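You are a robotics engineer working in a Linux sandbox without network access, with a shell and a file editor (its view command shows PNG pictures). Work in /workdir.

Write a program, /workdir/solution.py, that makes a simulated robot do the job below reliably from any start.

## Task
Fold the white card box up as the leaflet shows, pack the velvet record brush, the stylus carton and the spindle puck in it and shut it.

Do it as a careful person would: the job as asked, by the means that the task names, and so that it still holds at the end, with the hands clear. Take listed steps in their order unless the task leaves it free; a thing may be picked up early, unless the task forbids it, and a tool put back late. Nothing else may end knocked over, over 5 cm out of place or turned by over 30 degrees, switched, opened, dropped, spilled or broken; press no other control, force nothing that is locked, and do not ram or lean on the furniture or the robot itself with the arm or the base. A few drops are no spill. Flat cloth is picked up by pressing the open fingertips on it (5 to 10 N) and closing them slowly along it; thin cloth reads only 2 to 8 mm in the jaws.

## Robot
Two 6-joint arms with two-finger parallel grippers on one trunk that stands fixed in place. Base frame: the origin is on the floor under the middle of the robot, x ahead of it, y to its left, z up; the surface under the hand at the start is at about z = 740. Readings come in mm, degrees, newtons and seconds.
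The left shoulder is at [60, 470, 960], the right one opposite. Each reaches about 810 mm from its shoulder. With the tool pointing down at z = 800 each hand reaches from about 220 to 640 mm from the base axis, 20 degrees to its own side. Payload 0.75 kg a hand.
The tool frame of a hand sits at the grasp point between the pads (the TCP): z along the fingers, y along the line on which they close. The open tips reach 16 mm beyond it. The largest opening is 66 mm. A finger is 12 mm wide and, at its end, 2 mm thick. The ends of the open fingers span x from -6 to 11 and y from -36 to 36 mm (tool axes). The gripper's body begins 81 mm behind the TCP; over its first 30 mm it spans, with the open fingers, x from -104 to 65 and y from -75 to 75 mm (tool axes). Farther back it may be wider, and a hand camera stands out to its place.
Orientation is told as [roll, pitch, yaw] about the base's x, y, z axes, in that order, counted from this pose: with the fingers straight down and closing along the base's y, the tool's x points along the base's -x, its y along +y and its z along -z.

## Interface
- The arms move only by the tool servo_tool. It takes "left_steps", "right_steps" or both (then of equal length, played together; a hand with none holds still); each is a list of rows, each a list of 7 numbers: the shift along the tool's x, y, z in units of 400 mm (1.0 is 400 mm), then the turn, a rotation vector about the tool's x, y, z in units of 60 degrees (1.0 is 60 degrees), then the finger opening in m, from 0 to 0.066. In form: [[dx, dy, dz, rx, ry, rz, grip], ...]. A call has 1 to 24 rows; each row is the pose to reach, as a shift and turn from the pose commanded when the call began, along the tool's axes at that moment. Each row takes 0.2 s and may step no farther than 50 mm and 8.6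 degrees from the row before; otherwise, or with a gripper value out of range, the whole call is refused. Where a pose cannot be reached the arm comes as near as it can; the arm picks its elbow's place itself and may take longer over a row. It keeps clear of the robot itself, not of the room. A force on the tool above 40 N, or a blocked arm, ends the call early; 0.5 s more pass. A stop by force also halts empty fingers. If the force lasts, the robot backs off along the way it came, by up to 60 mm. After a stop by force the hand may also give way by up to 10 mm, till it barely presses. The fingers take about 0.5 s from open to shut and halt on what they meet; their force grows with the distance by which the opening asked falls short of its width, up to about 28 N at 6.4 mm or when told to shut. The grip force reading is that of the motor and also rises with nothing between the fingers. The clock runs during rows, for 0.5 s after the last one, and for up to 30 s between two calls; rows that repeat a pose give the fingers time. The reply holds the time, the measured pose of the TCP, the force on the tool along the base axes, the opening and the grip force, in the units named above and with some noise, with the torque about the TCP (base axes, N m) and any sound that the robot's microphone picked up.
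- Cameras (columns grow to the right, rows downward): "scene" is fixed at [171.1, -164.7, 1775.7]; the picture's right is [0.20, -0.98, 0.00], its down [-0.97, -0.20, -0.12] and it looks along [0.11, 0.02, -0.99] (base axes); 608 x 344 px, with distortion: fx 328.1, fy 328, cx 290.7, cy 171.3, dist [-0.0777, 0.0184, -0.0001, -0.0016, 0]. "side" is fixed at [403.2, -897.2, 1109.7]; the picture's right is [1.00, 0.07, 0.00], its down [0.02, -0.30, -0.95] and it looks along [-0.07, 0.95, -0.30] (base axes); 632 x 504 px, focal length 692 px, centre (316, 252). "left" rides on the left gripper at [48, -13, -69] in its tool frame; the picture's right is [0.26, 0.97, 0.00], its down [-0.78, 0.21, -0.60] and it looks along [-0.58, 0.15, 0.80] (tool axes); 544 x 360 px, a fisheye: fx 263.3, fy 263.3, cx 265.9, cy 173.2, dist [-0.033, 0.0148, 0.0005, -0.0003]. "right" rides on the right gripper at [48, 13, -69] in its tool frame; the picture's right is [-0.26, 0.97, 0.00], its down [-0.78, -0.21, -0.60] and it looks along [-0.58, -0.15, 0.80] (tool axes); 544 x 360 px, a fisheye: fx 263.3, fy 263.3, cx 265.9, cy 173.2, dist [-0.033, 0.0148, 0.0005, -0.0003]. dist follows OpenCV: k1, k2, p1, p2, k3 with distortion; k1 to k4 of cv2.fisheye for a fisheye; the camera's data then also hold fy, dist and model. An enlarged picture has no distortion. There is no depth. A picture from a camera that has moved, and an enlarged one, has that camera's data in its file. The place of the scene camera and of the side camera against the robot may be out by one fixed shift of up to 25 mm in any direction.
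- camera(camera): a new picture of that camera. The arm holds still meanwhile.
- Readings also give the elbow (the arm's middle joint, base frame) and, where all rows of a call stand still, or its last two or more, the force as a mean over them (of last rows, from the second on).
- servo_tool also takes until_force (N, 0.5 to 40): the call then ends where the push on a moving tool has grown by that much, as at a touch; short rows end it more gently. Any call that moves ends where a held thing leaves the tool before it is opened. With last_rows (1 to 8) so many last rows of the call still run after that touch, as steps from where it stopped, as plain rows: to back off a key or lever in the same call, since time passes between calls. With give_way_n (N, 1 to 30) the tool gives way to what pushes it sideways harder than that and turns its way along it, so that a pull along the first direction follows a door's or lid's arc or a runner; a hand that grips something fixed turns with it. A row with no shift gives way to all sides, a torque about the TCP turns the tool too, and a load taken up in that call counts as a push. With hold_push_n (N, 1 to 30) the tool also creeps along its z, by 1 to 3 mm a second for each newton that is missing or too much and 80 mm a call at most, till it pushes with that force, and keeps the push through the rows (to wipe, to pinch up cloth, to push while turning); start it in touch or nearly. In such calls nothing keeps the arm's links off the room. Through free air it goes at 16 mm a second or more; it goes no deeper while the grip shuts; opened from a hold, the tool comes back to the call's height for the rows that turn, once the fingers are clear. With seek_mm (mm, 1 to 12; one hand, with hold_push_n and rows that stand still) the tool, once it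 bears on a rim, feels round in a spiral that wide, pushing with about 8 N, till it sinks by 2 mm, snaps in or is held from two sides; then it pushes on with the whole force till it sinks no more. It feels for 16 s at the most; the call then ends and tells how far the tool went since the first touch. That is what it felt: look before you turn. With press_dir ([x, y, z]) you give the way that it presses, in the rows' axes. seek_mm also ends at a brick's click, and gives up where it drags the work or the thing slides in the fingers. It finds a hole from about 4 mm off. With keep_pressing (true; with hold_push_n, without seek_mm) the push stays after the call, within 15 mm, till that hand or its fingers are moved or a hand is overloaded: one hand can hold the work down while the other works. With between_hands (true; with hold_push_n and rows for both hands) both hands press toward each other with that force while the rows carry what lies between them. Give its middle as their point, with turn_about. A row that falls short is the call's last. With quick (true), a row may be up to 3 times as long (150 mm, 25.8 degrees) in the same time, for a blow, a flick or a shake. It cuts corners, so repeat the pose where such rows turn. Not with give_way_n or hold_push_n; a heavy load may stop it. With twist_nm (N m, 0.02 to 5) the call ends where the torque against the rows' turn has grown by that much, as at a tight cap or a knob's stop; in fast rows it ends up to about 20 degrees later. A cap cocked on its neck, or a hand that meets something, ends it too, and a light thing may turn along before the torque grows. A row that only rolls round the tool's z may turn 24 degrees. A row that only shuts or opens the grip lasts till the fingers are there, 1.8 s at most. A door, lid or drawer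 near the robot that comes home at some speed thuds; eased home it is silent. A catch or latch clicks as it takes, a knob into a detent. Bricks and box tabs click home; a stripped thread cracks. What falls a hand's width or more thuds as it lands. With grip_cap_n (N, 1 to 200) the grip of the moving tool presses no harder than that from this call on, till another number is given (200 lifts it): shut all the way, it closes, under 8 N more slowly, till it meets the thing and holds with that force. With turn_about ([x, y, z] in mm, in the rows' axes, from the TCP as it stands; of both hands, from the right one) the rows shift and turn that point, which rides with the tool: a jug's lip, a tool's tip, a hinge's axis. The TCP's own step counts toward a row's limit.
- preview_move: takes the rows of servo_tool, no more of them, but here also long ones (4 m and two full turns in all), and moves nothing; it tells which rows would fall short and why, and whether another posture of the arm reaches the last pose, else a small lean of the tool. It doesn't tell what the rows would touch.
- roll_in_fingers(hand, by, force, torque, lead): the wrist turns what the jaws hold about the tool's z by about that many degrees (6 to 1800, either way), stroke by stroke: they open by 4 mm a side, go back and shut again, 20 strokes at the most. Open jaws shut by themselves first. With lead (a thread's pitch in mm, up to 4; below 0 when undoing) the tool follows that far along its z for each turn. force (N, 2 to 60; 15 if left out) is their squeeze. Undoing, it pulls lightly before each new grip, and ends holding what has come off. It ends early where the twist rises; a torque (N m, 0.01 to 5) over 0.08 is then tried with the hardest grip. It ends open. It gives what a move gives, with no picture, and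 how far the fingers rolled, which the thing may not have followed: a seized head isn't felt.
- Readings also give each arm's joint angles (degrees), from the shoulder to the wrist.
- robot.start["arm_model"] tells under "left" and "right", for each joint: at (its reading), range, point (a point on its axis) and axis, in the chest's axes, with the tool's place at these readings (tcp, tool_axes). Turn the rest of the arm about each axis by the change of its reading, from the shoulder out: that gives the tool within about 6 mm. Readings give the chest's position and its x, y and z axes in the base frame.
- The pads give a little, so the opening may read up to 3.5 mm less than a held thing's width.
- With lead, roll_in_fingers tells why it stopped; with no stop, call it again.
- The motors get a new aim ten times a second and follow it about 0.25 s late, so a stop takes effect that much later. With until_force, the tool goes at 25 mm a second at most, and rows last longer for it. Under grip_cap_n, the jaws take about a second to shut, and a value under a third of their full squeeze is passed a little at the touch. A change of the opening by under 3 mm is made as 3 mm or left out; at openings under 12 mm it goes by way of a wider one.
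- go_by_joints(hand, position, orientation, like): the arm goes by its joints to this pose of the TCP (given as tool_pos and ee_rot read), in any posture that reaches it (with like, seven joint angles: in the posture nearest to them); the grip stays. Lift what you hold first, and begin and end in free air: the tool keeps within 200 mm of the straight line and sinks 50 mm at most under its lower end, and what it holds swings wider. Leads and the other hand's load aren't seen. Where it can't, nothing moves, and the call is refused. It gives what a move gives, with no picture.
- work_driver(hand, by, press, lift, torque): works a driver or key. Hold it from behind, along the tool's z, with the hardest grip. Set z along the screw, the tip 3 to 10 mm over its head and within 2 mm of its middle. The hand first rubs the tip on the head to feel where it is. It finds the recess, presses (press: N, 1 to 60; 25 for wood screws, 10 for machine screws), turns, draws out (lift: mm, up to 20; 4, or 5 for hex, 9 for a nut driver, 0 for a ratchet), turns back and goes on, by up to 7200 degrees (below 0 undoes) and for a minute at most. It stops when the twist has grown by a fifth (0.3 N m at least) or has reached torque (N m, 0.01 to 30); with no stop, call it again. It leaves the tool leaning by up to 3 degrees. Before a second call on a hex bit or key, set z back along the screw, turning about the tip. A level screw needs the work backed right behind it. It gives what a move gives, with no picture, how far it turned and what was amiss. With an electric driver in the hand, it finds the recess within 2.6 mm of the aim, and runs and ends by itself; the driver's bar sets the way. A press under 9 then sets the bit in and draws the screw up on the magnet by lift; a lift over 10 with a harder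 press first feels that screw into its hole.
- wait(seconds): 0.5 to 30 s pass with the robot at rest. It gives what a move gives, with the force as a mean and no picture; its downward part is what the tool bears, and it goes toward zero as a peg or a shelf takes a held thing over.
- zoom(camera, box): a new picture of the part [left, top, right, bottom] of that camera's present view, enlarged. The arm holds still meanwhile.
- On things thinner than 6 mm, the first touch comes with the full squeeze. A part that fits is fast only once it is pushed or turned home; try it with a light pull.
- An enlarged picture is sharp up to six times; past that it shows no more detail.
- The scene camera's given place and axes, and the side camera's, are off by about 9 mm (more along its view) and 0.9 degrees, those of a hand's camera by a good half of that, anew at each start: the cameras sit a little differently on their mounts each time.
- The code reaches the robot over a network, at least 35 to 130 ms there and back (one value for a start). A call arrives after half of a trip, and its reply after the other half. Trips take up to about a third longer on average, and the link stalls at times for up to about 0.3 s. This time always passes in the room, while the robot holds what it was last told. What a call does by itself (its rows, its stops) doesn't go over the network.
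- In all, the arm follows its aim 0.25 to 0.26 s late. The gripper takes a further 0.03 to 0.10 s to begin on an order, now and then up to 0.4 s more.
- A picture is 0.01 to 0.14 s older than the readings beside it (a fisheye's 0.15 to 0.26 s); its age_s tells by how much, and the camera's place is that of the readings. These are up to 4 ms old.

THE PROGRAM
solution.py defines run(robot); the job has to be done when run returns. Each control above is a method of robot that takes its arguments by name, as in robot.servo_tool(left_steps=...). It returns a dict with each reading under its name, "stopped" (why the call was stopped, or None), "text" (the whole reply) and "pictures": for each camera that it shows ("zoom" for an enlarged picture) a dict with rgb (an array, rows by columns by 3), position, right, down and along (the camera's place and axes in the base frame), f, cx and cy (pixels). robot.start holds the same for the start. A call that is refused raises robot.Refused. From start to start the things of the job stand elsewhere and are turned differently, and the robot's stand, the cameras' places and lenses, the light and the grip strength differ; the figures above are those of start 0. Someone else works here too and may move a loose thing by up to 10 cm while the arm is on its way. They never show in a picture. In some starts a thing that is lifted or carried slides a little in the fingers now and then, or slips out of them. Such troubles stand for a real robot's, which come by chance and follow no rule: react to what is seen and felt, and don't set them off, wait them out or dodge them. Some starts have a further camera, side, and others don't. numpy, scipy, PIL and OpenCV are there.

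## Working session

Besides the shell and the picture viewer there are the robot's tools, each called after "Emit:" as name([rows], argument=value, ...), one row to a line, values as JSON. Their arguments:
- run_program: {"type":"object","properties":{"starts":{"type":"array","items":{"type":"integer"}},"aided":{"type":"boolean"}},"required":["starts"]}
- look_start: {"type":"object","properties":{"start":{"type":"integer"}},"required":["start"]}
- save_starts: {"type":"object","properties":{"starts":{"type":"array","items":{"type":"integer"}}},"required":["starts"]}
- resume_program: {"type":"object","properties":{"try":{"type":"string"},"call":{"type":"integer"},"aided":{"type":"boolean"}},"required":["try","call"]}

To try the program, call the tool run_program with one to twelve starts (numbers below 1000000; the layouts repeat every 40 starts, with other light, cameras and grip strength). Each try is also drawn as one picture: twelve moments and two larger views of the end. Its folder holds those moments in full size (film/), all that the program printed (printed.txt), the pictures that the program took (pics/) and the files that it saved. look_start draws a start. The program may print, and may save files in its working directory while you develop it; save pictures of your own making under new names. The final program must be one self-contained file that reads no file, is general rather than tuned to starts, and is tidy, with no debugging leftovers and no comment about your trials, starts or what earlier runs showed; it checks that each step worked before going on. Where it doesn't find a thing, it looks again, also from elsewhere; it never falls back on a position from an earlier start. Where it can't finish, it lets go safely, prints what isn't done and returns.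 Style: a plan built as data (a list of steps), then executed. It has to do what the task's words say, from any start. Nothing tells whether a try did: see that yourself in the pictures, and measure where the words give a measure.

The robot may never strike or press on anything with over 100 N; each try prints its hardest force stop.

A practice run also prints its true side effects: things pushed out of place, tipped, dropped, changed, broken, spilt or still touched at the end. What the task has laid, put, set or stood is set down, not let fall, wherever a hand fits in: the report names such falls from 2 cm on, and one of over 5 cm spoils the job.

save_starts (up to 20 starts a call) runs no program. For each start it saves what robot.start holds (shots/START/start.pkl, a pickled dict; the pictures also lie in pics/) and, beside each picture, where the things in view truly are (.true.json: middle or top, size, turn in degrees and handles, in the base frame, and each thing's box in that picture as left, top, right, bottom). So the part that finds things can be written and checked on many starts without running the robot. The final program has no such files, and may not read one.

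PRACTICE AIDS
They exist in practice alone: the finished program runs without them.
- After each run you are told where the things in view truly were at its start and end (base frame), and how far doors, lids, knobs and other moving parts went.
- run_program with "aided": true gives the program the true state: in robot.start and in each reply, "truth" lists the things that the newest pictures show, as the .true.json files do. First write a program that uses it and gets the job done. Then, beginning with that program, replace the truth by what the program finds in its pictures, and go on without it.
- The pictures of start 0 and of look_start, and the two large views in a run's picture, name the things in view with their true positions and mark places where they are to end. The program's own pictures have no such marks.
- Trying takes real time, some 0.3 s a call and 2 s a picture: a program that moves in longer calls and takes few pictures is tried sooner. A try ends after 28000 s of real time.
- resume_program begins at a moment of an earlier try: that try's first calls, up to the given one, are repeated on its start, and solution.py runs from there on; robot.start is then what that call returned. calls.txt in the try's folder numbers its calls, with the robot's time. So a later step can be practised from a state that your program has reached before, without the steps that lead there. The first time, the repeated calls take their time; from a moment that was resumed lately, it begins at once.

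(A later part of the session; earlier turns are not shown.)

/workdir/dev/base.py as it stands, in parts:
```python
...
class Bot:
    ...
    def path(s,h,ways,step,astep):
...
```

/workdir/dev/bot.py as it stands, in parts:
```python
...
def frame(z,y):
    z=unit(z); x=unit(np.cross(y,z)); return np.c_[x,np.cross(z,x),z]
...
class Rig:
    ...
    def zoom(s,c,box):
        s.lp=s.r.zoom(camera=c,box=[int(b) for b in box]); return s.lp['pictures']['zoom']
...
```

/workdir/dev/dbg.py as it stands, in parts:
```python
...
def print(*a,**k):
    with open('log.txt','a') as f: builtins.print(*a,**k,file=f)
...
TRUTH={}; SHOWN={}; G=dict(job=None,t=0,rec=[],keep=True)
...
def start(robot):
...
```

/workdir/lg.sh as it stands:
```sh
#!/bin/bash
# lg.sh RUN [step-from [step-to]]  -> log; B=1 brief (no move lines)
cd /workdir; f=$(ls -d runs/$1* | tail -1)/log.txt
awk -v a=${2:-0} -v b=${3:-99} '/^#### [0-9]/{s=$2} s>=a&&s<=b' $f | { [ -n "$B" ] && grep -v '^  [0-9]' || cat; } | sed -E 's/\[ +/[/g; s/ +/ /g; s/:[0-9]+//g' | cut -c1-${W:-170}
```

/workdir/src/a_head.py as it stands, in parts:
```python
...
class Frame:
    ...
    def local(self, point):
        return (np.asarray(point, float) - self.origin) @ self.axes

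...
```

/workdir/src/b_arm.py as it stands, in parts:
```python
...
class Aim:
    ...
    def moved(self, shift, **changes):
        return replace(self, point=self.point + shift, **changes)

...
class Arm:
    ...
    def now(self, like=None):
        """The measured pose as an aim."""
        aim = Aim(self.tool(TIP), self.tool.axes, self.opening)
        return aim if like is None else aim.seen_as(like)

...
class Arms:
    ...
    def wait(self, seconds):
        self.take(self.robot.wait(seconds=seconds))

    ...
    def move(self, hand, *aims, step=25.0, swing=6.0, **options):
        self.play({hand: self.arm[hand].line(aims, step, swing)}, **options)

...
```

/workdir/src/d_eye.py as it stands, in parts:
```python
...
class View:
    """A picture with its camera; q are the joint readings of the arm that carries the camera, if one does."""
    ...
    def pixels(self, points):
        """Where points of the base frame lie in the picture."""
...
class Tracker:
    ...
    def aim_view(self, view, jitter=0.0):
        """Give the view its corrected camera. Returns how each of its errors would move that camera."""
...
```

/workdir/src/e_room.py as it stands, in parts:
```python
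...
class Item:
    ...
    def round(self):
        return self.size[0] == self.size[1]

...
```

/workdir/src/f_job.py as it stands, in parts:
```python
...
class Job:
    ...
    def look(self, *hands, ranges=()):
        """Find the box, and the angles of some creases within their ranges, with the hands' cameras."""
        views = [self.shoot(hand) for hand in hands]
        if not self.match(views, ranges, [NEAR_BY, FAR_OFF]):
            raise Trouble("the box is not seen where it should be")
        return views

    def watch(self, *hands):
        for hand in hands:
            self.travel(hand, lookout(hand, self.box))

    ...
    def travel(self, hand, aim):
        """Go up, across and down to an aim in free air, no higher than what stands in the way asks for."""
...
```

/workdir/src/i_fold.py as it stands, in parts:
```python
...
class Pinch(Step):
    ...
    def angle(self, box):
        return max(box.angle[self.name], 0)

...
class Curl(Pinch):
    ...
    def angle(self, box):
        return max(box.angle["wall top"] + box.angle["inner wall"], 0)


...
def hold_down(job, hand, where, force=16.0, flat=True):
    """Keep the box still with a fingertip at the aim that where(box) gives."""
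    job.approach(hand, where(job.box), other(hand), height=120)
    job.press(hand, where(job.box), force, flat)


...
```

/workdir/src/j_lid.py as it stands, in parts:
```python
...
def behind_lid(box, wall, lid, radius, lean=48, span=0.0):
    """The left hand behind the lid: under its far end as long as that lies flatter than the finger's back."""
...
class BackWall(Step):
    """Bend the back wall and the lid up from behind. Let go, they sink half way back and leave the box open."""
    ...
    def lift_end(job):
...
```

View /workdir/runs/065_start7/pics/568_zoom.png

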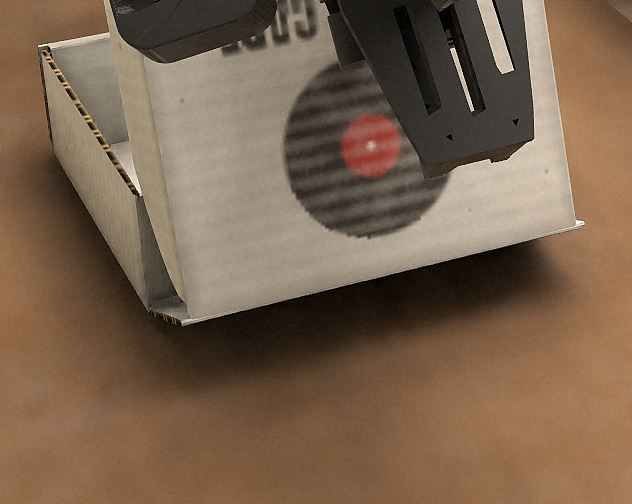

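View /workdir/runs/065_start7/pics/566_zoom.png

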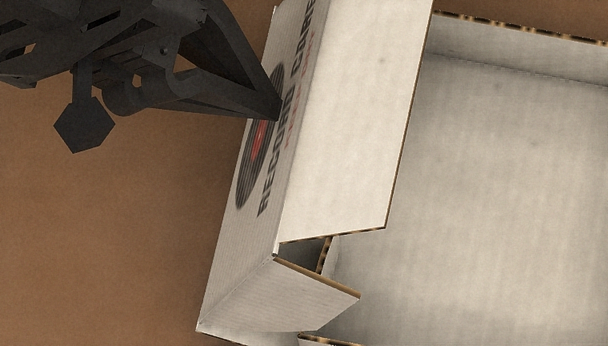

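```bash
cd /workdir && python3 dev/mont.py 065_start7 'pics/*' 0:12 3 600 2>&1 | tail -2; cat dev/x1.py; W=200 ./lg.sh 064_start7 | tail -70
```

```text
runs/065_start7 6
def run(robot):
    job=start(robot); job.arms.take(robot.start); r=job.robot
    for m in job.arms.arm.values(): m.aim=m.now(); m.halted(); m.rebase()
    print(robot.start['text'][:1500])
    for cam in ('scene','side','left','right'):
        try:
            o=r.camera(camera=cam); print(cam,news()); 
            v=View(cam,o['pictures'][cam],job.arms[cam].q if cam in HANDS else None)
            if cam!='side': job.tracker.aim_view(v)
            if cam in('scene','side'):
                p=v.pixels(job.box.frame(0,90,30)); w=50 if cam=='scene' else 90
                r.zoom(camera=cam,box=[int(p[0]-w),int(p[1]-w*.7),int(p[0]+w),int(p[1]+w*.7)])
        except Exception as e: print(cam,repr(e)[:200])
    print(TRUTH)
 499 do l [-0.8 248.6 78.2] e [-0.8 1.4 -2.8] F [-1 1 -7] o0.0/25.2 LID=28.7
 500 do l [-0.5 233.3 100.1] e [-0.5 1.1 -2.1] F [0 2 -6] o0.0/24.7 LID=33.4 WT=80.9 IW=98.3
 501 do l [-0.3 214.6 120.4] e [-0.3 2.1 -2.6] F [1 3 -5] o0.0/25.0 box=(403,-7,744,0,1) LID=39.1
 502 do l [-0.1 193.6 137.2] e [-0.1 2.9 -2.4] F [1 1 -5] o0.0/25.3 LID=45.2 FW=90.5
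 503 do l [-0. 169.8 152.1] e [-0. 2.1 -1.9] F [1 3 -6] o0.0/25.2 LID=50.7
 504 do l [0.6 145.5 162.9] e [0.6 2.8 -1.5] F [-7 5 0] o0.0/25.1 LID=56.0
 505 do l [0.8 135.8 152.3] e [0.8 0.6 0.1] F [2 1 4] o0.0/24.9 LID=60.3
 506 do l [1.4 136.4 127.2] e [1.4 1.5 -0.1] F [2 1 4] o0.0/24.6 LID=61.7 BW=23.4 FW=89.6
 507 do l [0.8 133.3 106.9] e [0.8 1.2 -0.6] F [1 2 4] o0.0/25.0 LID=62.8
 508 do l [-0.1 117.4 112.9] e [-0.1 2. -2.4] F [-7 6 1] o0.0/24.9 LID=72.9
 509 do l [0.3 99.1 119.2] e [0.3 2.3 -0.9] F [-7 7 3] o0.0/24.6 LID=83.3
 510 do l [11. 89. 124.7] e [11. 11.3 3.5] F [-7 20 9] o0.0/24.7 box=(407,-9,749,-1,5) LID=84.8 BW=24.8 FW=90.5 RBE=95.6
 511 do l [21. 77.1 133.5] e [21. 19. 12.9] F [-9 31 17] o0.0/24.5 box=(413,-13,753,-3,8) BW=26.4 WT=82.3 IW=96.8 RBE=102.7 RFE=90.9 LFE=90.8
 512 do l [1.8 38.6 113.2] e [1.8 1.6 -0.3] F [-7 8 3] o0.0/25.0 box=(406,-11,748,0,5) LID=94.9 RW=103.3 LW=102.4 BW=42.9 FW=89.5 RBE=163.2 RFE=89.6 LFE=89.6
 513 do l [0.8 23. 108.2] e [0.8 0.1 -0.6] F [-5 8 4] o0.0/24.4 LID=101.3 BW=43.9 RBE=166.5
 514 do l [0.9 46.6 119.6] e [0.9 -1.3 1.1] F [9 -6 -4] o0.0/25.0 BW=30.4 RBE=159.6
 515 do l [1.3 72.1 127.1] e [1.3 -0.8 1.9] F [8 -6 -4] o0.0/24.9 LID=91.5 RW=102.3 BW=25.7 RBE=137.6
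 516 do l [1.2 98.2 126.5] e [1.2 -0. 0.4] F [9 -6 -4] o0.0/25.3 LID=78.1 RW=89.3 LW=88.9 RBE=97.6
 517 do l [1.3 122.8 121.9] e [1.3 -0.2 0.8] F [7 -5 -6] o0.0/25.0 LID=65.1 BW=23.2
 518 do l [0.4 147. 113.4] e [0.4 -0.4 0.2] F [9 -5 -5] o0.0/25.1 LID=55.3 BW=19.2
 519 do l [0.1 213.7 118. ] e [0.1 0.3 -1.1] F [7 -3 -6] o0.0/25.4 
 520 do l [0.9 257.7 120.9] e [0.9 0.2 -2.2] F [8 -3 -5] o0.0/25.0 
!! stopped stopped in row 4 (right hand): the held thing left the tool; the commanded pose is now the measured one
 522 let_go<unhook r [-0.2 -127.7 76.4] e [0.3 -0.1 1.2] F [9 5 -6] o14.1/0.0 box=(405,2,741,-1,0) LID=47.6
 524 travel<watch l [-2.7 310.3 245.5] e [-0.6 0.3 0.5] F [0 0 -6] o65.5/0.2 
 525 travel<watch r [1.2 -270.4 148.1] e [-0.1 -0.4 -1.9] F [0 -1 -6] o65.9/0.0 BW=14.9
* 527 look<do l+r ok 274/310 at [412. -0.9 -1.3] d[7. -2.9 -0.3] RBE=94(+2~2.1) WT=80(+3~0.2) IW=100(-3~0.2) BW=19(-4~1.5) LID=42(+5~2.0)
 528 travel<watch l [-8.9 310.3 246.2] e [0.1 0.4 1.2] F [9 -5 2] o65.5/0.1 
 530 travel<watch r [4.2 -269.3 148.8] e [0.1 0.7 -1.2] F [-9 -5 -2] o65.9/0.0 
* 532 look<look_again l+r FAIL 290/429 at [412. -0.9 -1.3] d[7. -2.9 -0.3] RBE=94(+2~2.1) WT=80(+3~0.2) IW=100(-3~0.2) BW=19(-4~1.5) LID=42(+5~2.0)
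 533 travel<go_home l [-90.6 429.2 249.8] e [1.1 0.3 -0.2] F [8 -2 2] o65.5/0.0 
 534 travel<go_home r [-71.8 -430.5 250. ] e [0.5 0.4 -0. ] F [8 1 1] o65.9/0.1 LBE=96.7
* 535 look_again s ok 376/405 at [413.2 -1.6 -1.6] d[8.2 -3.6 -0.6] WT=80(+3~0.2) IW=100(-3~0.2) BW=9(+6~2.2) LID=54(-6~2.1)
 536 travel<watch l [-11.3 311.1 246.3] e [0.7 1.3 1.3] F [-9 3 -4] o65.5/0.1 
 537 travel<watch r [4.4 -269.4 149.3] e [-0. 0.6 -0.7] F [-9 -5 0] o65.9/0.0 
* 539 look<look_again l+r FAIL 290/430 at [413.2 -1.6 -1.6] d[8.2 -3.6 -0.6] WT=80(+3~0.2) IW=100(-3~0.2) BW=9(+6~2.2) LID=54(-6~2.1)
While trying to fold the back wall and the lid up: the box is not seen where it should be
* 541 look<look_again l+r FAIL 285/429 at [413.2 -1.6 -1.6] d[8.2 -3.6 -0.6] WT=80(+3~0.2) IW=100(-3~0.2) BW=9(+6~2.2) LID=54(-6~2.1)
 542 travel<go_home l [-94.2 430. 251.4] e [1.2 0.9 1.4] F [8 -1 2] o65.5/0.0 
 543 travel<go_home r [-70.8 -431. 249.9] e [0.2 -0.5 -0.1] F [8 3 1] o65.9/0.1 
* 544 look_again s ok 375/403 at [412.8 -1.6 -1.3] d[7.8 -3.6 -0.3] WT=80(+3~0.2) IW=100(-3~0.2) BW=14(+1~2.2) LID=49(-1~2.1)
 545 travel<watch l [-10.2 310.2 244.2] e [-0.3 0.4 -0.8] F [-8 4 -4] o65.5/0.0 
 546 travel<watch r [3.4 -270.9 149.5] e [0.1 -0.9 -0.5] F [-7 -4 1] o65.9/0.1 
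* 548 look<look_again l+r FAIL 294/428 at [412.8 -1.6 -1.3] d[7.8 -3.6 -0.3] WT=80(+3~0.2) IW=100(-3~0.2) BW=14(+1~2.2) LID=49(-1~2.1)
While trying to fold the back wall and the lid up: the box is not seen where it should be
* 550 look<look_again l+r FAIL 286/430 at [412.8 -1.6 -1.3] d[7.8 -3.6 -0.3] WT=80(+3~0.2) IW=100(-3~0.2) BW=14(+1~2.2) LID=49(-1~2.1)
 551 travel<go_home l [-91.7 430.9 250.6] e [0.9 1.2 0.6] F [8 -2 2] o65.5/0.0 
 552 travel<go_home r [-73.1 -429.1 249.2] e [0.1 1.1 -0.8] F [9 2 1] o65.9/0.0 
* 553 look_again s ok 375/404 at [412.7 -1.7 -1.3] d[7.7 -3.7 -0.3] WT=80(+3~0.2) IW=100(-3~0.2) BW=15(+0~2.2) LID=48(-1~2.1)
 554 travel<watch l [-11.5 311.1 242.8] e [-1.8 1.3 -2.2] F [-7 4 -2] o65.5/0.0 
 555 travel<watch r [3.1 -270.8 150.1] e [-0.4 -0.8 0.1] F [-6 -5 0] o65.9/0.0 
* 557 look<look_again l+r FAIL 286/428 at [412.7 -1.7 -1.3] d[7.7 -3.7 -0.3] WT=80(+3~0.2) IW=100(-3~0.2) BW=15(+0~2.2) LID=48(-1~2.1)
While trying to fold the back wall and the lid up: the box is not seen where it should be
* 559 look<look_again l+r FAIL 254/404 at [412.7 -1.7 -1.3] d[7.7 -3.7 -0.3] WT=80(+3~0.2) IW=100(-3~0.2) BW=15(+0~2.2) LID=48(-1~2.1)
 560 travel<go_home l [-91.7 431. 249.7] e [0.7 1.3 -0.3] F [9 -2 3] o65.5/0.0 
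 561 travel<go_home r [-72. -429.5 250.2] e [1. 0.6 0.2] F [8 3 1] o65.9/0.0 
* 562 look_again s ok 323/393 at [412.4 -1.6 -0.7] d[7.4 -3.6 0.3] LBE=95(+2~1.5) WT=80(+3~0.2) IW=100(-3~0.2) BW=33(-18~2.1) LID=25(+22~2.4)
 563 travel<watch l [-6. 310.1 244.6] e [0.1 0.1 -0.4] F [-9 5 -4] o65.5/0.0 
 564 travel<watch r [0.6 -270.2 150.1] e [-0.2 -0.2 0.1] F [-8 -4 0] o65.9/0.0 
* 566 look<look_again l+r FAIL 287/430 at [412.4 -1.6 -0.7] d[7.4 -3.6 0.3] LBE=95(+2~1.5) WT=80(+3~0.2) IW=100(-3~0.2) BW=33(-18~2.1) LID=25(+22~2.4)
While trying to fold the back wall and the lid up: the box is not seen where it should be
* 568 look<look_again l+r FAIL 257/400 at [412.4 -1.6 -0.7] d[7.4 -3.6 0.3] LBE=95(+2~1.5) WT=80(+3~0.2) IW=100(-3~0.2) BW=33(-18~2.1) LID=25(+22~2.4)
 569 travel<go_home l [-86.8 431. 250.6] e [0.8 0.5 0.6] F [9 -2 2] o65.5/0.0 
 570 travel<go_home r [-77. -429. 250.5] e [0.2 0.4 0.5] F [8 3 1] o65.9/0.1 
* 571 look_again s ok 378/404 at [412.7 -1.8 -1.5] d[7.7 -3.8 -0.5] WT=80(+3~0.2) IW=100(-3~0.2) BW=11(+4~2.2) LID=52(-4~2.1)
 572 travel<watch l [-11.1 310.7 245.9] e [-0. 0.8 0.9] F [-7 4 -2] o65.5/0.1 
 573 travel<watch r [4. -270.5 149.2] e [-0.6 -0.5 -0.8] F [-8 -5 0] o65.9/0.1 
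* 575 look<look_again l+r FAIL 295/430 at [412.7 -1.8 -1.5] d[7.7 -3.8 -0.5] WT=80(+3~0.2) IW=100(-3~0.2) BW=11(+4~2.2) LID=52(-4~2.1)
While trying to fold the back wall and the lid up: the box is not seen where it should be
#### FAILED 15
```

View /workdir/runs/065_start7/pics/570_right.png

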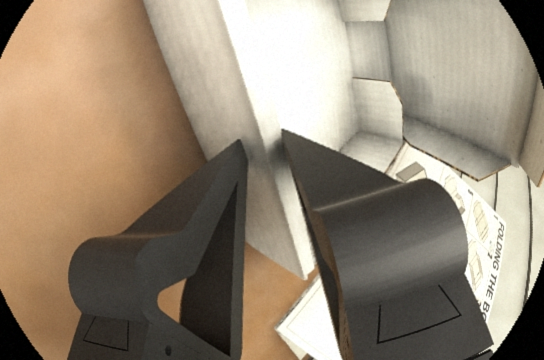

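```bash
cd /workdir && W=220 ./lg.sh 064_start7 | head -45; cat dev/dbg.py
```

```text
#### 15 fold the back wall and the lid up call 464 t=0
 465 travel<watch l [-1.3 310.6 244.9] e [0.4 0.6 -0.1] F [2 -2 -4] o65.9/0.1 
 466 travel<hover r [-1.1 -80.2 119.3] e [-1.1 0.5 -0.7] F [1 0 4] o65.9/0.1 
* 468 look<approach r+l ok 381/414 at [410.4 -7. -0.3] d[7.4 -2. -0.3]
 469 travel<press r [0.1 -75.3 63. ] e [0.1 0.7 0.7] F [-2 -3 3] o14.1/0.1 
 470 press<hold_down r [-0.4 -75.3 56.1] e [-0.4 0.7 -0.2] F [2 1 6] o14.4/1.7 
 471 press<hold_down r [-0.7 -75.1 55.2] e [-0.7 0.9 -1.1] F [1 1 11] o15.2/4.3 BW=-1.2
* 472 look<do l ok 238/268 at [410. -6.8 -0.2] d[7. -2.8 -0.2]
 474 travel<lift_end l [-0. 335.1 4. ] e [-0. 0.1 0. ] F [-7 -1 5] o0.0/23.8 
 475 lift_end<do l [0.2 319.2 3.8] e [0.2 0.4 -0.2] F [-4 1 4] o0.0/24.6 
 476 lift_end<do l [0.2 303.4 3.7] e [0.2 0.8 -0.3] F [-2 1 3] o0.0/23.4 
 477 lift_end<do l [0.3 292.7 3.5] e [0.3 0.7 -0.5] F [-6 2 4] o0.0/24.2 FL=63.6
 478 lift_end<do l [0.8 288.1 19. ] e [0.8 -0.6 -0.9] F [6 0 -7] o0.0/23.9 FL=60.7 LID=2.1
 479 lift_end<do l [0.7 285.7 38.7] e [0.7 1.2 -0.9] F [7 -1 -9] o0.0/24.3 FL=57.2 LID=4.3
 480 lift_end<do l [0.4 280.7 57.7] e [0.4 2.4 -1.1] F [4 1 -7] o0.0/24.5 box=(403,-5,744,0,2) LID=6.7
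 481 lift_end<do l [0.8 273.6 77.1] e [0.8 3.5 -0. ] F [3 4 -7] o0.0/24.4 LID=11.0
 482 lift_end<do l [1.2 264.8 91.5] e [1.2 6. -1.4] F [-1 6 -5] o0.0/24.3 LID=15.8
 483 lift_end<do l [2.3 251.5 107.7] e [2.3 5. -1.2] F [1 5 -4] o0.0/23.8 box=(403,-7,742,0,0) LID=25.2
 484 lift_end<do l [1.4 234.5 125.7] e [1.4 2.4 0.4] F [2 3 -4] o0.0/24.2 LID=35.1
 485 lift_end<do l [0.9 229.5 130.6] e [0.9 2.2 -0.2] F [1 3 -4] o0.0/24.3 LID=37.4
 486 lift_end<do l [1.4 246.7 110. ] e [1.4 1.4 -0.2] F [1 1 3] o0.0/24.5 LID=33.2
 487 lift_end<do l [0.5 260.7 90.8] e [0.5 0.1 0.6] F [2 0 4] o0.0/24.4 LID=25.5
 488 lift_end<do l [1.2 274.6 68.9] e [1.2 0.9 -0.1] F [1 1 3] o0.0/24.1 LID=20.3
 489 lift_end<do l [2.3 290. 54.4] e [2.3 0.5 1.7] F [2 -1 1] o0.0/24.3 LID=13.8
 490 lift_end<do l [0.9 307.3 53.2] e [0.9 1.1 0.6] F [4 -2 -4] o0.0/24.0 
 492 travel<watch l [-0. 310.3 245.5] e [1.1 0.3 0.5] F [3 -1 -4] o65.9/0.0 
* 493 look<do l ok 209/237 at [410.3 -9.5 -0.3] d[7.3 -2.5 -0.3] BW=-0(-1~1.6) LID=13(+0~2.1)
 495 travel<do l [-0.4 308. 8.9] e [-0.4 2.1 -0.2] F [-5 1 5] o0.0/24.9 
 496 do l [-0.3 277.2 8.8] e [-0.3 1.4 -0.3] F [-6 2 5] o0.0/25.1 
 497 do l [1.4 269.6 32.9] e [1.4 1.7 -1.5] F [7 0 -8] o0.0/24.9 LID=18.0
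 498 do l [0.5 261.1 57.5] e [0.5 1.2 -2.1] F [8 -1 -7] o0.0/24.8 LID=21.4
 499 do l [-0.8 248.6 78.2] e [-0.8 1.4 -2.8] F [-1 1 -7] o0.0/25.2 LID=28.7
 500 do l [-0.5 233.3 100.1] e [-0.5 1.1 -2.1] F [0 2 -6] o0.0/24.7 LID=33.4 WT=80.9 IW=98.3
 501 do l [-0.3 214.6 120.4] e [-0.3 2.1 -2.6] F [1 3 -5] o0.0/25.0 box=(403,-7,744,0,1) LID=39.1
 502 do l [-0.1 193.6 137.2] e [-0.1 2.9 -2.4] F [1 1 -5] o0.0/25.3 LID=45.2 FW=90.5
 503 do l [-0. 169.8 152.1] e [-0. 2.1 -1.9] F [1 3 -6] o0.0/25.2 LID=50.7
 504 do l [0.6 145.5 162.9] e [0.6 2.8 -1.5] F [-7 5 0] o0.0/25.1 LID=56.0
 505 do l [0.8 135.8 152.3] e [0.8 0.6 0.1] F [2 1 4] o0.0/24.9 LID=60.3
 506 do l [1.4 136.4 127.2] e [1.4 1.5 -0.1] F [2 1 4] o0.0/24.6 LID=61.7 BW=23.4 FW=89.6
 507 do l [0.8 133.3 106.9] e [0.8 1.2 -0.6] F [1 2 4] o0.0/25.0 LID=62.8
 508 do l [-0.1 117.4 112.9] e [-0.1 2. -2.4] F [-7 6 1] o0.0/24.9 LID=72.9
 509 do l [0.3 99.1 119.2] e [0.3 2.3 -0.9] F [-7 7 3] o0.0/24.6 LID=83.3
 510 do l [11. 89. 124.7] e [11. 11.3 3.5] F [-7 20 9] o0.0/24.7 box=(407,-9,749,-1,5) LID=84.8 BW=24.8 FW=90.5 RBE=95.6
 511 do l [21. 77.1 133.5] e [21. 19. 12.9] F [-9 31 17] o0.0/24.5 box=(413,-13,753,-3,8) BW=26.4 WT=82.3 IW=96.8 RBE=102.7 RFE=90.9 LFE=90.8
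 512 do l [1.8 38.6 113.2] e [1.8 1.6 -0.3] F [-7 8 3] o0.0/25.0 box=(406,-11,748,0,5) LID=94.9 RW=103.3 LW=102.4 BW=42.9 FW=89.5 RBE=163.2 RFE=89.6 LFE=89.6

# ======== DEV ========
import builtins, pickle, json, time, io, sys, base64, zlib
np.set_printoptions(precision=1,suppress=True,linewidth=200)
def print(*a,**k):
    with open('log.txt','a') as f: builtins.print(*a,**k,file=f)
SHORT={'right side':'RS','left side':'LS','right front ear':'RFE','left front ear':'LFE','right back ear':'RBE','left back ear':'LBE','front wall':'FW','wall top':'WT','inner wall':'IW','back wall':'BW','lid':'LID','right lid wing':'RW','left lid wing':'LW','lid flap':'FL'}
LONG={'RW':'right wing','LW':'left wing','FL':'flap',**{v:k for k,v in SHORT.items() if v not in('RW','LW','FL')}}
ABBR={v:k for k,v in LONG.items()}
TRUTH={}; SHOWN={}; G=dict(job=None,t=0,rec=[],keep=True)
def tru(r):
    for t in r.get('truth',[]):
        n=t['name'].replace('white card box ','')
        if n in SHORT: TRUTH[SHORT[n]]=t['now']
        elif n=='white card box': TRUTH['box']=tuple(int(v) for v in (*t['centre'],t['yaw'],t['tilt']))
        elif 'centre' in t: TRUTH[n.split()[-1]]=tuple(int(v) for v in (*t['centre'],t['yaw'],t['tilt']))
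def news():
    new={k:v for k,v in TRUTH.items() if (max(abs(np.subtract(v,SHOWN.get(k,0)))[:3])>1 if isinstance(v,tuple) else abs(v-SHOWN.get(k,0))>.9)}
    SHOWN.update(new); return ' '.join(f'{k}={v}'.replace(' ','') for k,v in new.items())
def caller():
    f=sys._getframe(2); o=[]
    while f and f.f_code.co_name not in('run','carry_out'):
        if f.f_code.co_name not in('play','move','move_both','fly','stay','g','w','<listcomp>','dev_play','split_play'): o.append(f'{f.f_code.co_name}:{f.f_lineno}')
        f=f.f_back
    return '<'.join(o[:2])
class Counted:
    def __init__(s,robot,n=0): s.r=robot; s.n=n; s.start=robot.start; s.Refused=robot.Refused
    def __getattr__(s,k):
        if k in('r','n'): raise AttributeError(k)
        f=getattr(s.r,k)
        def g(**kw):
            out=f(**kw); s.n+=1; tru(out); G['t']=out.get('time_s',G['t'])
            for key in out:
                if key=='heard' or 'out of reach' in key or (key=='stopped' and out[key]): print('!!',key,str(out[key])[:200])
            return out
        return g
_play=Arms.play
def dev_play(s,paths,*a,**k):
    try: _play(s,paths,*a,**k)
    finally:
        F=G['job'].box.frame
        for h in paths:
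            m=s[h]; n=m.now(m.aim); print(f"  {s.robot.n} {caller()} {h[0]}",F.local(n.point),'e',F.axes.T@(n.point-m.aim.point),'F',(F.axes.T@m.force).round().astype(int),f'o{m.opening}/{m.squeeze}',news())
Arms.play=dev_play
_match=Job.match
def dev_match(s,views,ranges,searches,*a):
    if G['keep']: G['rec'].append(dict(n=s.robot.n,state=s.tracker.state.copy(),doubt=s.tracker.doubt.copy(),views=[(v.camera,v.lens,v.q) for v in views],args=(ranges,searches,*a),truth=dict(TRUTH)))
    ok=_match(s,views,ranges,searches,*a); b=s.box; T=s.tracker
    o=f"* {s.robot.n} {caller()} {'+'.join(v.camera[0] for v in views)} {'ok' if ok else 'FAIL'} {G['fit']} at {b.place}"
    if 'box' in TRUTH: o+=f" d{b.place-np.array(TRUTH['box'])[[0,1,3]]}"
    for n in CREASES:
        t=TRUTH.get(ABBR[n],b.angle[n])
        if any(n in g for g in ranges) or abs(t-b.angle[n])>2: o+=f" {ABBR[n]}={b.angle[n]:.0f}({t-b.angle[n]:+.0f}~{T.spread(n)[0]:.1f})"
    print(o); return ok
Job.match=dev_match
_fit=Tracker.fit
def dev_fit(s,*a):
    p,ok=_fit(s,*a); G['fit']=f'{ok.sum()}/{len(ok)}'; return p,ok
Tracker.fit=dev_fit
class Pk(pickle.Pickler):
    def persistent_id(s,o):
        if isinstance(o,Counted): return 'robot'
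        n=getattr(o,'__name__',None)
        if isinstance(n,str) and globals().get(n) is o: return n
def checkpoint(job,name):
    b=io.BytesIO(); room=job.room
    if room: room.chart.rgb=room.chart.points=room.chart.pale=room.chart.seen=None; room.gap=room.gap.round()
    Pk(b).dump((job,dict(TRUTH))); open(f'cp_{name}.pkl','wb').write(pickle.dumps(dict(n=job.robot.n,z=zlib.compress(b.getvalue()))))
def start(robot):
    tru(robot.start)
    if STATE is None: job=Job(Counted(robot))
    else:
        st=pickle.loads(base64.b64decode(STATE)); r=Counted(robot,st['n'])
        class Un(pickle.Unpickler):
            def persistent_load(s,k): return r if k=='robot' else globals()[k]
        job,t=Un(io.BytesIO(zlib.decompress(st['z']))).load(); TRUTH.update(t); tru(robot.start); news()
    G['job']=job; return job
_notice=notice
def notice(job,item,view,*a):
    ok=_notice(job,item,view,*a); t=TRUTH.get(item.name.split()[-1]); p=item.place
    print(f"+ {job.robot.n} {caller()} {view.camera[0]} {item.name.split()[-1]}",(p,item.level,t and np.r_[p[:2]-t[:2],wrap(p[2]-t[3],180)]) if ok else 'not seen'); return ok
_best=best_station
_slide=slide
def slide(job,target): print('> slide',job.box.place,'->',target); _slide(job,target)
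_cg=choose_grip
def choose_grip(*a):
    t=time.time(); g,tg=_cg(*a); print('> grip',g.item.name,g.turned,g.roll,g.pitch,g.item.place,'->',tg,f'{time.time()-t:.1f}s'); return g,tg
def dump(): pickle.dump(G['rec'],open('rec.pkl','wb'))
```

```bash
cd /workdir && cat mk.sh dev/go.py dev/split.py; python3 - <<'E'
import json
d=json.load(open('shots/7/pics/000_scene.true.json')) if __import__('os').path.exists('shots/7/pics/000_scene.true.json') else None
import glob
print(glob.glob('shots/7/pics/*'))
for t in (d if isinstance(d,list) else d.get('things',d)): print(json.dumps(t)[:400])
E
tail -30 runs/065_start7/log.txt | cut -c1-1200
```

```text
#!/bin/bash
# usage: [CP=runs/NNN*/cp_x.pkl] [LAST=5] mk.sh go  -> dev build
cd /workdir; cat src/*.py dev/dbg.py $(for n in "$@"; do echo dev/$n.py; done) > solution.py
echo "LAST=${LAST:-99}; STALE=${STALE:-0}" >> solution.py
if [ -n "$CP" ]; then f=$(ls $CP | tail -1); echo "STATE='$(base64 -w0 $f)'" >> solution.py; python3 -c "import pickle;print('$f call',pickle.load(open('$f','rb'))['n'])"; else echo "STATE=None" >> solution.py; fi
python3 -m py_compile solution.py
import traceback
def run(robot):
    job=start(robot); first=G.get('first',0)
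    try:
        if STATE is None: job.recover()
        elif STALE:
            job.arms.take(robot.start); job.robot.n=STALE
            for m in job.arms.arm.values(): m.aim=m.now(); m.halted(); m.rebase()
            job.recover(); job.look_again(PLAN[job.next].ranges)
        for i,step in enumerate(PLAN):
            if i<getattr(job,'next',0): continue
            if i>LAST: break
            print(f'#### {i} {step.title} call {job.robot.n} t={G["t"]}')
            ok=carry_out(job,step)
            if not ok: print('#### FAILED',i); break
            job.next=i+1; checkpoint(job,str(i))
        else:
            job.recover(); job.go_home(); job.arms.wait(5); job.shoot('scene'); print('#### ALL DONE',news(),TRUTH)
    except Exception: print(traceback.format_exc()[-1500:])
    finally: dump()
# split long plays of named callers into short calls, to see the truth on the way
_p2=Arms.play
def split_play(s,paths,rest=1,*a,**k):
    f=sys._getframe(1); names=[]
    while f: names.append(f.f_code.co_name); f=f.f_back
    n=max(map(len,paths.values()))
    if len(paths)>1 or n<=SPLIT or 'travel' in names or 'let_go' in names: return _p2(s,paths,rest,*a,**k)
    (h,p),=paths.items()
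    for i in range(0,n,SPLIT): _p2(s,{h:p[i:i+SPLIT]},rest if i+SPLIT>=n else 0,*a,**k)
Arms.play=split_play
SPLIT=3
['shots/7/pics/000_scene.png', 'shots/7/pics/000_left.json', 'shots/7/pics/000_left.png', 'shots/7/pics/000_side.true.json', 'shots/7/pics/000_scene.json', 'shots/7/pics/000_scene.true.json', 'shots/7/pics/000_right.true.json', 'shots/7/pics/000_right.png', 'shots/7/pics/000_left.true.json', 'shots/7/pics/000_side.json', 'shots/7/pics/000_right.json', 'shots/7/pics/000_side.png']
{"name": "white card box", "centre": [316.0, 110.0, 741.0], "size": [173.0, 163.0, 3.0], "yaw": 12.0, "tilt": 0, "foot_top_z": [740.0, 743.0], "box": [200, 173, 268, 244]}
{"name": "velvet record brush", "centre": [561.0, -133.0, 750.0], "size": [90.0, 30.0, 20.0], "yaw": -33.0, "tilt": 0, "foot_top_z": [740.0, 760.0], "box": [333, 117, 364, 148]}
{"name": "white card box inside", "top": [315.0, 112.0, 743.0], "size": [146.0, 126.0], "yaw": 12.0}
{"name": "stylus carton", "centre": [337.0, -185.0, 749.0], "size": [52.0, 38.0, 18.0], "yaw": -73.0, "tilt": 0, "foot_top_z": [740.0, 758.0], "box": [345, 210, 369, 230]}
{"name": "spindle puck", "centre": [408.0, -345.0, 748.0], "size": [38.0, 38.0, 17.0], "yaw": -13.0, "tilt": 0, "foot_top_z": [740.0, 757.0], "box": [416, 196, 433, 212]}
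{"name": "white card box right side", "centre": [427.0, 133.0, 741.0], "moves": "turns", "axis": [0.2, -0.98, 0.0], "pivot": [401.0, 128.0, 741.0], "now": -0.0, "shut_open": [90.0, 0.0], "box": [209, 153, 267, 174]}
{"name": "white card box front wall", "centre": [338.0, 4.0, 741.0], "moves": "turns", "axis": [-0.98, -0.2, 0.0], "pivot": [332.0, 30.0, 741.0], "now": -0.0, "shut_open": [90.0, 0.0], "box": [268, 172, 292, 244]}
{"name": "white card box back wall", "centre": [294.0, 216.0, 741.0], "moves": "turns", "axis": [0.98, 0.2, 0.0], "pivot": [299.0, 190.0, 741.0], "now": -0.0, "shut_open": [90.0, 0.0], "box": [177, 175, 203, 244]}
{"name": "white card box left side", "centre": [205.0, 87.0, 741.0], "moves": "turns", "axis": [-0.2, 0.98, 0.0], "pivot": [231.0, 93.0, 741.0], "now": 0.0, "shut_open": [90.0, 0.0], "box": [200, 242, 268, 266]}
{"name": "white card box wall top", "centre": [344.0, -25.0, 741.0], "moves": "turns", "axis": [-0.98, -0.2, 0.0], "pivot": [343.0, -22.0, 741.0], "now": -0.0, "shut_open": [90.0, 0.0], "box": [290, 174, 293, 241]}
{"name": "white card box right front ear", "centre": [448.0, 28.0, 741.0], "handles": [[449.0, 5.0, 741.0]], "moves": "turns", "axis": [-0.98, -0.2, 0.0], "pivot": [443.0, 57.0, 741.0], "now": -0.0, "shut_open": [90.0, 0.0], "box": [267, 154, 291, 172]}
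{"name": "white card box inner wall", "centre": [350.0, -54.0, 741.0], "handles": [[353.0, -72.0, 741.0]], "moves": "turns", "axis": [-0.98, -0.2, 0.0], "pivot": [344.0, -28.0, 741.0], "now": -0.0, "shut_open": [90.0, 0.0], "box": [292, 174, 317, 241]}
{"name": "white card box right back ear", "centre": [405.0, 238.0, 741.0], "handles": [[396.0, 260.0, 741.0]], "moves": "turns", "axis": [0.98, 0.2, 0.0], "pivot": [411.0, 210.0, 741.0], "now": 0.0, "shut_open": [90.0, 0.0], "box": [180, 155, 203, 174]}
{"name": "white card box left front ear", "centre": [227.0, -18.0, 741.0], "handles": [[242.0, -38.0, 741.0]], "moves": "turns", "axis": [-0.98, -0.2, 0.0], "pivot": [220.0, 10.0, 741.0], "now": -0.0, "shut_open": [90.0, 0.0], "box": [267, 244, 292, 265]}
{"name": "white card box left back ear", "centre": [183.0, 193.0, 741.0], "handles": [[189.0, 217.0, 741.0]], "moves": "turns", "axis": [0.98, 0.2, 0.0], "pivot": [189.0, 164.0, 741.0], "now": 0.0, "shut_open": [90.0, 0.0], "box": [175, 245, 201, 257]}
{"name": "white card box lid", "centre": [273.0, 317.0, 741.0], "moves": "turns", "axis": [0.98, 0.2, 0.0], "pivot": [289.0, 242.0, 741.0], "now": 0.0, "shut_open": [90.0, 0.0], "box": [114, 177, 181, 243]}
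time_s: 1106.7
left_tool_pos: [400.8, 102.9, 866.7]
left_ee_rot: [-47.0, 2.6, -2.2]
left_wrist_force: [-8.3, 6.9, 3.3]
left_torque: [-0.14, 0.17, -0.15]
left_opening: 0.0
left_finger_force: 25.0
left_joint angles: [32.1, 27.2, 0.0, 103.8, 65.7, 45.5, -16.3]
left_elbow: [221.0, 368.9, 1200.1]
right_tool_pos: [408.2, -98.2, 800.6]
right_ee_rot: [48.6, 1.1, 0.3]
right_wrist_force: [-1.1, -0.8, 12.9]
right_torque: [0.05, 0.05, 0.07]
right_opening: 15.2
right_finger_force: 8.4
right_joint angles: [32.3, 36.6, 0.0, 104.4, 79.7, 40.8, -32.8]
right_elbow: [252.1, -349.1, 1165.0]
left joints allow a turn about the tool's z of: [160.0, -190.0]
chest position: [-0.1, -0.1, 959.9]
chest axes: [[1.0, 0.0, 0.0002], [0.0, 1.0, 0.0], [-0.0002, 0.0, 1.0]]
scene 
side 
left 
right 
{'box': (403, -7, 744, 0, 2), 'brush': (563, -222, 750, 45, 0), 'carton': (295, -265, 749, -90, 0), 'puck': (408, -345, 748, -13, 0), 'WT': 81.3, 'LID': 83.8, 'FW': 89.6, 'IW': 97.8, 'FL': 56.6, 'RW': 88.9, 'LW': 88.7, 'BW': 24.0, 'RBE': 93.2, 'LBE': 93.1, 'RS': 90.1, 'LS': 89.8, 'RFE': 89.6, 'LFE': 89.6, 'spool': (346, -790, 767, -90, 0), 'tin': (476, -770, 757, -90, 0), 'leaflet': (725, 100, 873, -90, 0)}
```

```bash
cd /workdir && cat > dev/x2.py <<'E'
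def full(job,tag):
    for c in ('scene','right'): o=job.robot.camera(camera=c)
    m=job.arms['left']; F=job.box.frame
    print(tag,job.robot.n,F.local(m.now(m.aim).point),'F',(F.axes.T@m.force).round(),{k:TRUTH[k] for k in('box','BW','LID','RBE','LBE','RS','LS','FW')})
def run(robot):
    job=start(robot); arms=job.arms; s=BackWall()
    job.watch("left"); hold_down(job,"right",hook,12,flat=False); job.look("left")
    s.lift_end(job); job.watch("left"); job.look("left", ranges=[{"back wall": (0, 9), "lid": (0, 27)}])
    box=job.box; back=box.frame.axes[:,1]
    under=behind_lid(box, box.angle["back wall"], box.angle["lid"], 127)
    job.travel("left", under.moved(30*back)); arms.move("left",under,step=10)
    for st in [(6,24,129),(10,27,130),(13,30,130),(18,33,130),(22,36,131),(26,38,131),(30,40,132),(34,42,132),(38,44,132),(42,46,132),(46,46,132),(50,46,132),(54,46,132)]:
        arms.move("left",behind_lid(box,*st),step=10); full(job,str(st))
    arms.wait(5); full(job,'wait')
    o=job.robot.camera(camera='side'); v=View('side',o['pictures']['side'],None)
    for t in o['truth']: print(json.dumps(t)[:260])
    p=v.pixels(box.frame(-86,84,8)); w=52
    job.robot.zoom(camera='side',box=[int(p[0]-w),int(p[1]-w*.8),int(p[0]+w),int(p[1]+w*.8)])
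    o=job.robot.camera(camera='right'); v=View('right',o['pictures']['right'],arms['right'].q); job.tracker.aim_view(v)
    for x in (-60,60):
        p=v.pixels(box.frame(x,80,8)); w=40; print(p)
        try: job.robot.zoom(camera='right',box=[int(p[0]-w),int(max(p[1]-w,0)),int(p[0]+w),int(max(p[1]+w,2*w))])
        except Exception as e: print(e)
E
CP='runs/063_start7/cp_14.pkl' ./mk.sh x2
```

```text
runs/063_start7/cp_14.pkl call 464
```

Emit:
resume_program(try="063_start7", call=464, aided=true)

```text
start 7: the program ran to its end; ended at 1110 s after 67 calls; force stops 0; side effects: care box roll is still touched; care box lid is still touched; picture: runs/066_start7/film.png
truly, at the start (base frame, mm): white card box middle [316.0, 110.0, 741.0], turned 12.0 degrees; velvet record brush middle [561.0, -133.0, 750.0], turned -33.0 degrees; white card box inside top [315.0, 112.0, 743.0], turned 12.0 degrees; stylus carton middle [337.0, -185.0, 749.0], turned -73.0 degrees; spindle puck middle [408.0, -345.0, 748.0], turned -13.0 degrees; white card box right side middle [427.0, 133.0, 741.0], turned to -0.0 degrees (shut 90.0, open 0.0); white card box front wall middle [338.0, 4.0, 741.0], turned to -0.0 degrees (shut 90.0, open 0.0); white card box back wall middle [294.0, 216.0, 741.0], turned to -0.0 degrees (shut 90.0, open 0.0); white card box left side middle [205.0, 87.0, 741.0], turned to 0.0 degrees (shut 90.0, open 0.0); white card box wall top middle [344.0, -25.0, 741.0], turned to -0.0 degrees (shut 90.0, open 0.0); white card box right front ear middle [448.0, 28.0, 741.0], turned to -0.0 degrees (shut 90.0, open 0.0); white card box inner wall middle [350.0, -54.0, 741.0], turned to -0.0 degrees (shut 90.0, open 0.0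); white card box right back ear middle [405.0, 238.0, 741.0], turned to 0.0 degrees (shut 90.0, open 0.0); white card box left front ear middle [227.0, -18.0, 741.0], turned to -0.0 degrees (shut 90.0, open 0.0); white card box left back ear middle [183.0, 193.0, 741.0], turned to 0.0 degrees (shut 90.0, open 0.0); white card box lid middle [273.0, 317.0, 741.0], turned to 0.0 degrees (shut 90.0, open 0.0)
truly, at the end (base frame, mm): white card box middle [404.0, -3.0, 742.0], turned 0.0 degrees; velvet record brush middle [563.0, -222.0, 750.0], turned 45.0 degrees; white card box inside top [404.0, -1.0, 743.0], turned 0.0 degrees; stylus carton middle [295.0, -265.0, 749.0], turned -90.0 degrees; spindle puck middle [408.0, -345.0, 748.0], turned -13.0 degrees; white card box wall top middle [404.0, -81.0, 795.0], turned to 80.8 degrees (shut 90.0, open 0.0); white card box lid flap middle [404.0, 68.0, 922.0], turned to 56.7 degrees (shut 90.0, open 0.0); white card box front wall middle [404.0, -85.0, 768.0], turned to 90.0 degrees (shut 90.0, open 0.0); white card box inner wall middle [404.0, -77.0, 769.0], turned to 98.3 degrees (shut 90.0, open 0.0); white card box lid middle [404.0, 107.0, 840.0], turned to 76.7 degrees (shut 90.0, open 0.0); white card box right lid wing middle [486.0, 87.0, 839.0], turned to 88.9 degrees (shut 90.0, open 0.0); white card box left lid wing middle [321.0, 86.0, 839.0], turned to 88.7 degrees (shut 90.0, open 0.0); white card box right side middle [491.0, -3.0, 768.0], turned to 90.1 degrees (shut 90.0, open 0.0); white card box left side middle [318.0, -3.0, 768.0], turned to 89.8 degrees (shut 90.0, open 0.0); white card box right back ear middle [461.0, 74.0, 768.0], turned to 93.2 degrees (shut 90.0, open 0.0); white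 card box left back ear middle [346.0, 73.0, 768.0], turned to 93.1 degrees (shut 90.0, open 0.0)
truly, parts that move: white card box right side turns from 90 (shut) to 0 (open) degrees: -0 at the start, -0 to 90.1 on the way, 90.1 at the end; white card box front wall turns from 90 (shut) to 0 (open) degrees: -0 at the start, -0 to 90.5 on the way, 90 at the end; white card box back wall turns from 90 (shut) to 0 (open) degrees: -0 at the start, -0 to 28.5 on the way, 28.5 at the end; white card box left side turns from 90 (shut) to 0 (open) degrees: 0 at the start, 0 to 89.8 on the way, 89.8 at the end; white card box wall top turns from 90 (shut) to 0 (open) degrees: -0 at the start, -0 to 80.8 on the way, 80.8 at the end; white card box right front ear turns from 90 (shut) to 0 (open) degrees: -0 at the start, -0 to -0 on the way, -0 at the end; white card box inner wall turns from 90 (shut) to 0 (open) degrees: -0 at the start, -0 to 99.2 on the way, 98.3 at the end; white card box right back ear turns from 90 (shut) to 0 (open) degrees: 0 at the start, 0 to 93.2 on the way, 93.2 at the end
```

```bash
cd /workdir && grep -v "^  [0-9]" runs/066_start7/log.txt | cut -c1-260; ls runs/066_start7/pics | tail -8
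```

```text
* 468 look:1092<approach:1167 r+l ok 375/413 at [410.5  -6.9  -0.3] d[ 7.5 -1.9 -0.3]
* 473 look:1092 l ok 241/268 at [410.5  -5.7  -0.1] d[ 6.5 -2.7 -0.1]
* 481 look:1092 l ok 213/237 at [410.7  -5.8  -0.1] d[ 6.7 -2.8 -0.1] BW=3(-3~1.8) LID=10(+4~2.2)
(6, 24, 129) 487 [  1.2 260.4  58.9] F [ 8. -1. -8.] {'box': (404, -3, 742, 0, 0), 'BW': 5.1, 'LID': 23.7, 'RBE': 93.2, 'LBE': 93.1, 'RS': 90.1, 'LS': 89.8, 'FW': 90.5}
(10, 27, 130) 490 [ -0.4 250.4  79.9] F [ 1.  1. -7.] {'box': (404, -3, 742, 0, 0), 'BW': 7.9, 'LID': 28.4, 'RBE': 93.2, 'LBE': 93.1, 'RS': 90.1, 'LS': 89.8, 'FW': 90.5}
(13, 30, 130) 493 [ -0.7 240.8  93.3] F [-1.  2. -6.] {'box': (404, -3, 742, 0, 0), 'BW': 9.7, 'LID': 32.2, 'RBE': 93.2, 'LBE': 93.1, 'RS': 90.1, 'LS': 89.8, 'FW': 90.5}
(18, 33, 130) 496 [ -0.4 224.2 113.1] F [ 1.  2. -6.] {'box': (404, -3, 742, 0, 0), 'BW': 13.5, 'LID': 36.7, 'RBE': 93.2, 'LBE': 93.1, 'RS': 90.1, 'LS': 89.8, 'FW': 90.5}
(22, 36, 131) 499 [ -0.5 206.9 128.7] F [ 1.  2. -6.] {'box': (404, -3, 742, 0, 0), 'BW': 17.0, 'LID': 40.7, 'RBE': 93.2, 'LBE': 93.1, 'RS': 90.1, 'LS': 89.8, 'FW': 90.5}
(26, 38, 131) 502 [ -0.1 192.2 140.1] F [ 1.  1. -6.] {'box': (404, -3, 742, 0, 0), 'BW': 20.3, 'LID': 43.2, 'RBE': 93.2, 'LBE': 93.1, 'RS': 90.1, 'LS': 89.8, 'FW': 90.5}
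(30, 40, 132) 505 [ -0.  176.3 149.8] F [-1.  1. -5.] {'box': (404, -3, 742, 0, 1), 'BW': 23.4, 'LID': 46.8, 'RBE': 93.2, 'LBE': 93.1, 'RS': 90.1, 'LS': 89.8, 'FW': 90.5}
(34, 42, 132) 508 [ -0.2 161.9 156.2] F [ 1.  1. -6.] {'box': (404, -3, 742, 0, 1), 'BW': 26.1, 'LID': 50.0, 'RBE': 93.2, 'LBE': 93.1, 'RS': 90.1, 'LS': 89.8, 'FW': 90.5}
(38, 44, 132) 511 [  0.3 146.4 163.7] F [-9.  6.  0.] {'box': (404, -3, 742, 0, 1), 'BW': 28.3, 'LID': 54.2, 'RBE': 93.2, 'LBE': 93.1, 'RS': 90.1, 'LS': 89.8, 'FW': 90.5}
(42, 46, 132) 514 [  0.8 129.7 168.3] F [-8.  5.  1.] {'box': (404, -3, 742, 0, 1), 'BW': 28.5, 'LID': 61.0, 'RBE': 93.2, 'LBE': 93.1, 'RS': 90.1, 'LS': 89.8, 'FW': 90.5}
(46, 46, 132) 517 [  0.7 118.7 170.5] F [-8.  5.  1.] {'box': (404, -3, 742, 0, 0), 'BW': 28.5, 'LID': 66.0, 'RBE': 93.2, 'LBE': 93.1, 'RS': 90.1, 'LS': 89.8, 'FW': 89.9}
(50, 46, 132) 520 [  1.5 106.1 172.4] F [-8.  6.  1.] {'box': (404, -3, 742, 0, 0), 'BW': 28.5, 'LID': 70.9, 'RBE': 93.2, 'LBE': 93.1, 'RS': 90.1, 'LS': 89.8, 'FW': 89.9}
(54, 46, 132) 523 [  1.3  94.1 173.8] F [-5.  5.  1.] {'box': (404, -3, 742, 0, 0), 'BW': 28.5, 'LID': 75.3, 'RBE': 93.2, 'LBE': 93.1, 'RS': 90.1, 'LS': 89.8, 'FW': 89.9}
wait 526 [  1.5  93.2 173.9] F [-5.  4.  2.] {'box': (404, -3, 742, 0, 0), 'BW': 28.5, 'LID': 76.6, 'RBE': 93.2, 'LBE': 93.1, 'RS': 90.1, 'LS': 89.8, 'FW': 90.0}
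{"name": "white card box", "centre": [404.0, -3.0, 742.0], "size": [173.0, 163.0, 3.0], "yaw": 0.0, "tilt": 0, "foot_top_z": [740.0, 743.0]}
{"name": "velvet record brush", "centre": [563.0, -222.0, 750.0], "size": [90.0, 30.0, 20.0], "yaw": 45.0, "tilt": 0, "foot_top_z": [740.0, 760.0]}
{"name": "white card box inside", "top": [404.0, -1.0, 743.0], "size": [146.0, 126.0], "yaw": 0.0}
{"name": "stylus carton", "centre": [295.0, -265.0, 749.0], "size": [52.0, 38.0, 18.0], "yaw": -90.0, "tilt": 0, "foot_top_z": [740.0, 758.0]}
{"name": "spindle puck", "centre": [408.0, -345.0, 748.0], "size": [38.0, 38.0, 17.0], "yaw": -13.0, "tilt": 0, "foot_top_z": [740.0, 757.0]}
{"name": "white card box wall top", "centre": [404.0, -81.0, 795.0], "moves": "turns", "axis": [-1.0, 0.0, 0.0], "pivot": [404.0, -85.0, 795.0], "now": 80.8, "shut_open": [90.0, 0.0]}
{"name": "white card box lid flap", "centre": [404.0, 68.0, 922.0], "handles": [[404.0, 54.0, 927.0]], "moves": "turns", "axis": [1.0, 0.0, 0.0], "pivot": [404.0, 88.0, 914.0], "now": 56.7, "shut_open": [90.0, 0.0]}
{"name": "white card box front wall", "centre": [404.0, -85.0, 768.0], "moves": "turns", "axis": [-1.0, 0.0, 0.0], "pivot": [404.0, -85.0, 741.0], "now": 90.0, "shut_open": [90.0, 0.0]}
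{"name": "white card box inner wall", "centre": [404.0, -77.0, 769.0], "handles": [[404.0, -77.0, 751.0]], "moves": "turns", "axis": [-1.0, 0.0, 0.0], "pivot": [404.0, -78.0, 796.0], "now": 98.3, "shut_open": [90.0, 0.0]}
{"name": "white card box lid", "centre": [404.0, 107.0, 840.0], "moves": "turns", "axis": [1.0, 0.0, 0.0], "pivot": [404.0, 126.0, 766.0], "now": 76.6, "shut_open": [90.0, 0.0]}
{"name": "white card box right lid wing", "centre": [486.0, 87.0, 839.0], "handles": [[487.0, 68.0, 847.0]], "moves": "turns", "axis": [0.0, 0.24, -0.97], "pivot": [486.0, 107.0, 840.0], "now": 88.9, "shut_open": [90.0, 0.0]}
{"name": "white card box left lid wing", "centre": [321.0, 86.0, 839.0], "handles": [[321.0, 67.0, 847.0]], "moves": "turns", "axis": [0.0, -0.24, 0.97], "pivot": [322.0, 107.0, 840.0], "now": 88.7, "shut_open": [90.0, 0.0]}
{"name": "white card box right side", "centre": [491.0, -3.0, 768.0], "moves": "turns", "axis": [0.0, -1.0, 0.0], "pivot": [491.0, -3.0, 742.0], "now": 90.1, "shut_open": [90.0, 0.0]}
{"name": "white card box left side", "centre": [318.0, -3.0, 768.0], "moves": "turns", "axis": [0.0, 1.0, 0.0], "pivot": [318.0, -3.0, 742.0], "now": 89.8, "shut_open": [90.0, 0.0]}
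{"name": "white card box right back ear", "centre": [461.0, 74.0, 768.0], "handles": [[438.0, 73.0, 764.0]], "moves": "turns", "axis": [0.0, 0.0, 1.0], "pivot": [490.0, 76.0, 769.0], "now": 93.2, "shut_open": [90.0, 0.0]}
{"name": "white card box left back ear", "centre": [346.0, 73.0, 768.0], "handles": [[369.0, 72.0, 758.0]], "moves": "turns", "axis": [0.0, 0.0, -1.0], "pivot": [317.0, 75.0, 769.0], "now": 93.1, "shut_open": [90.0, 0.0]}
[331.5 -20.1]
[354.1  99.8]
581_zoom.json
581_zoom.png
582_right.json
582_right.png
583_zoom.json
583_zoom.png
584_zoom.json
584_zoom.png
```

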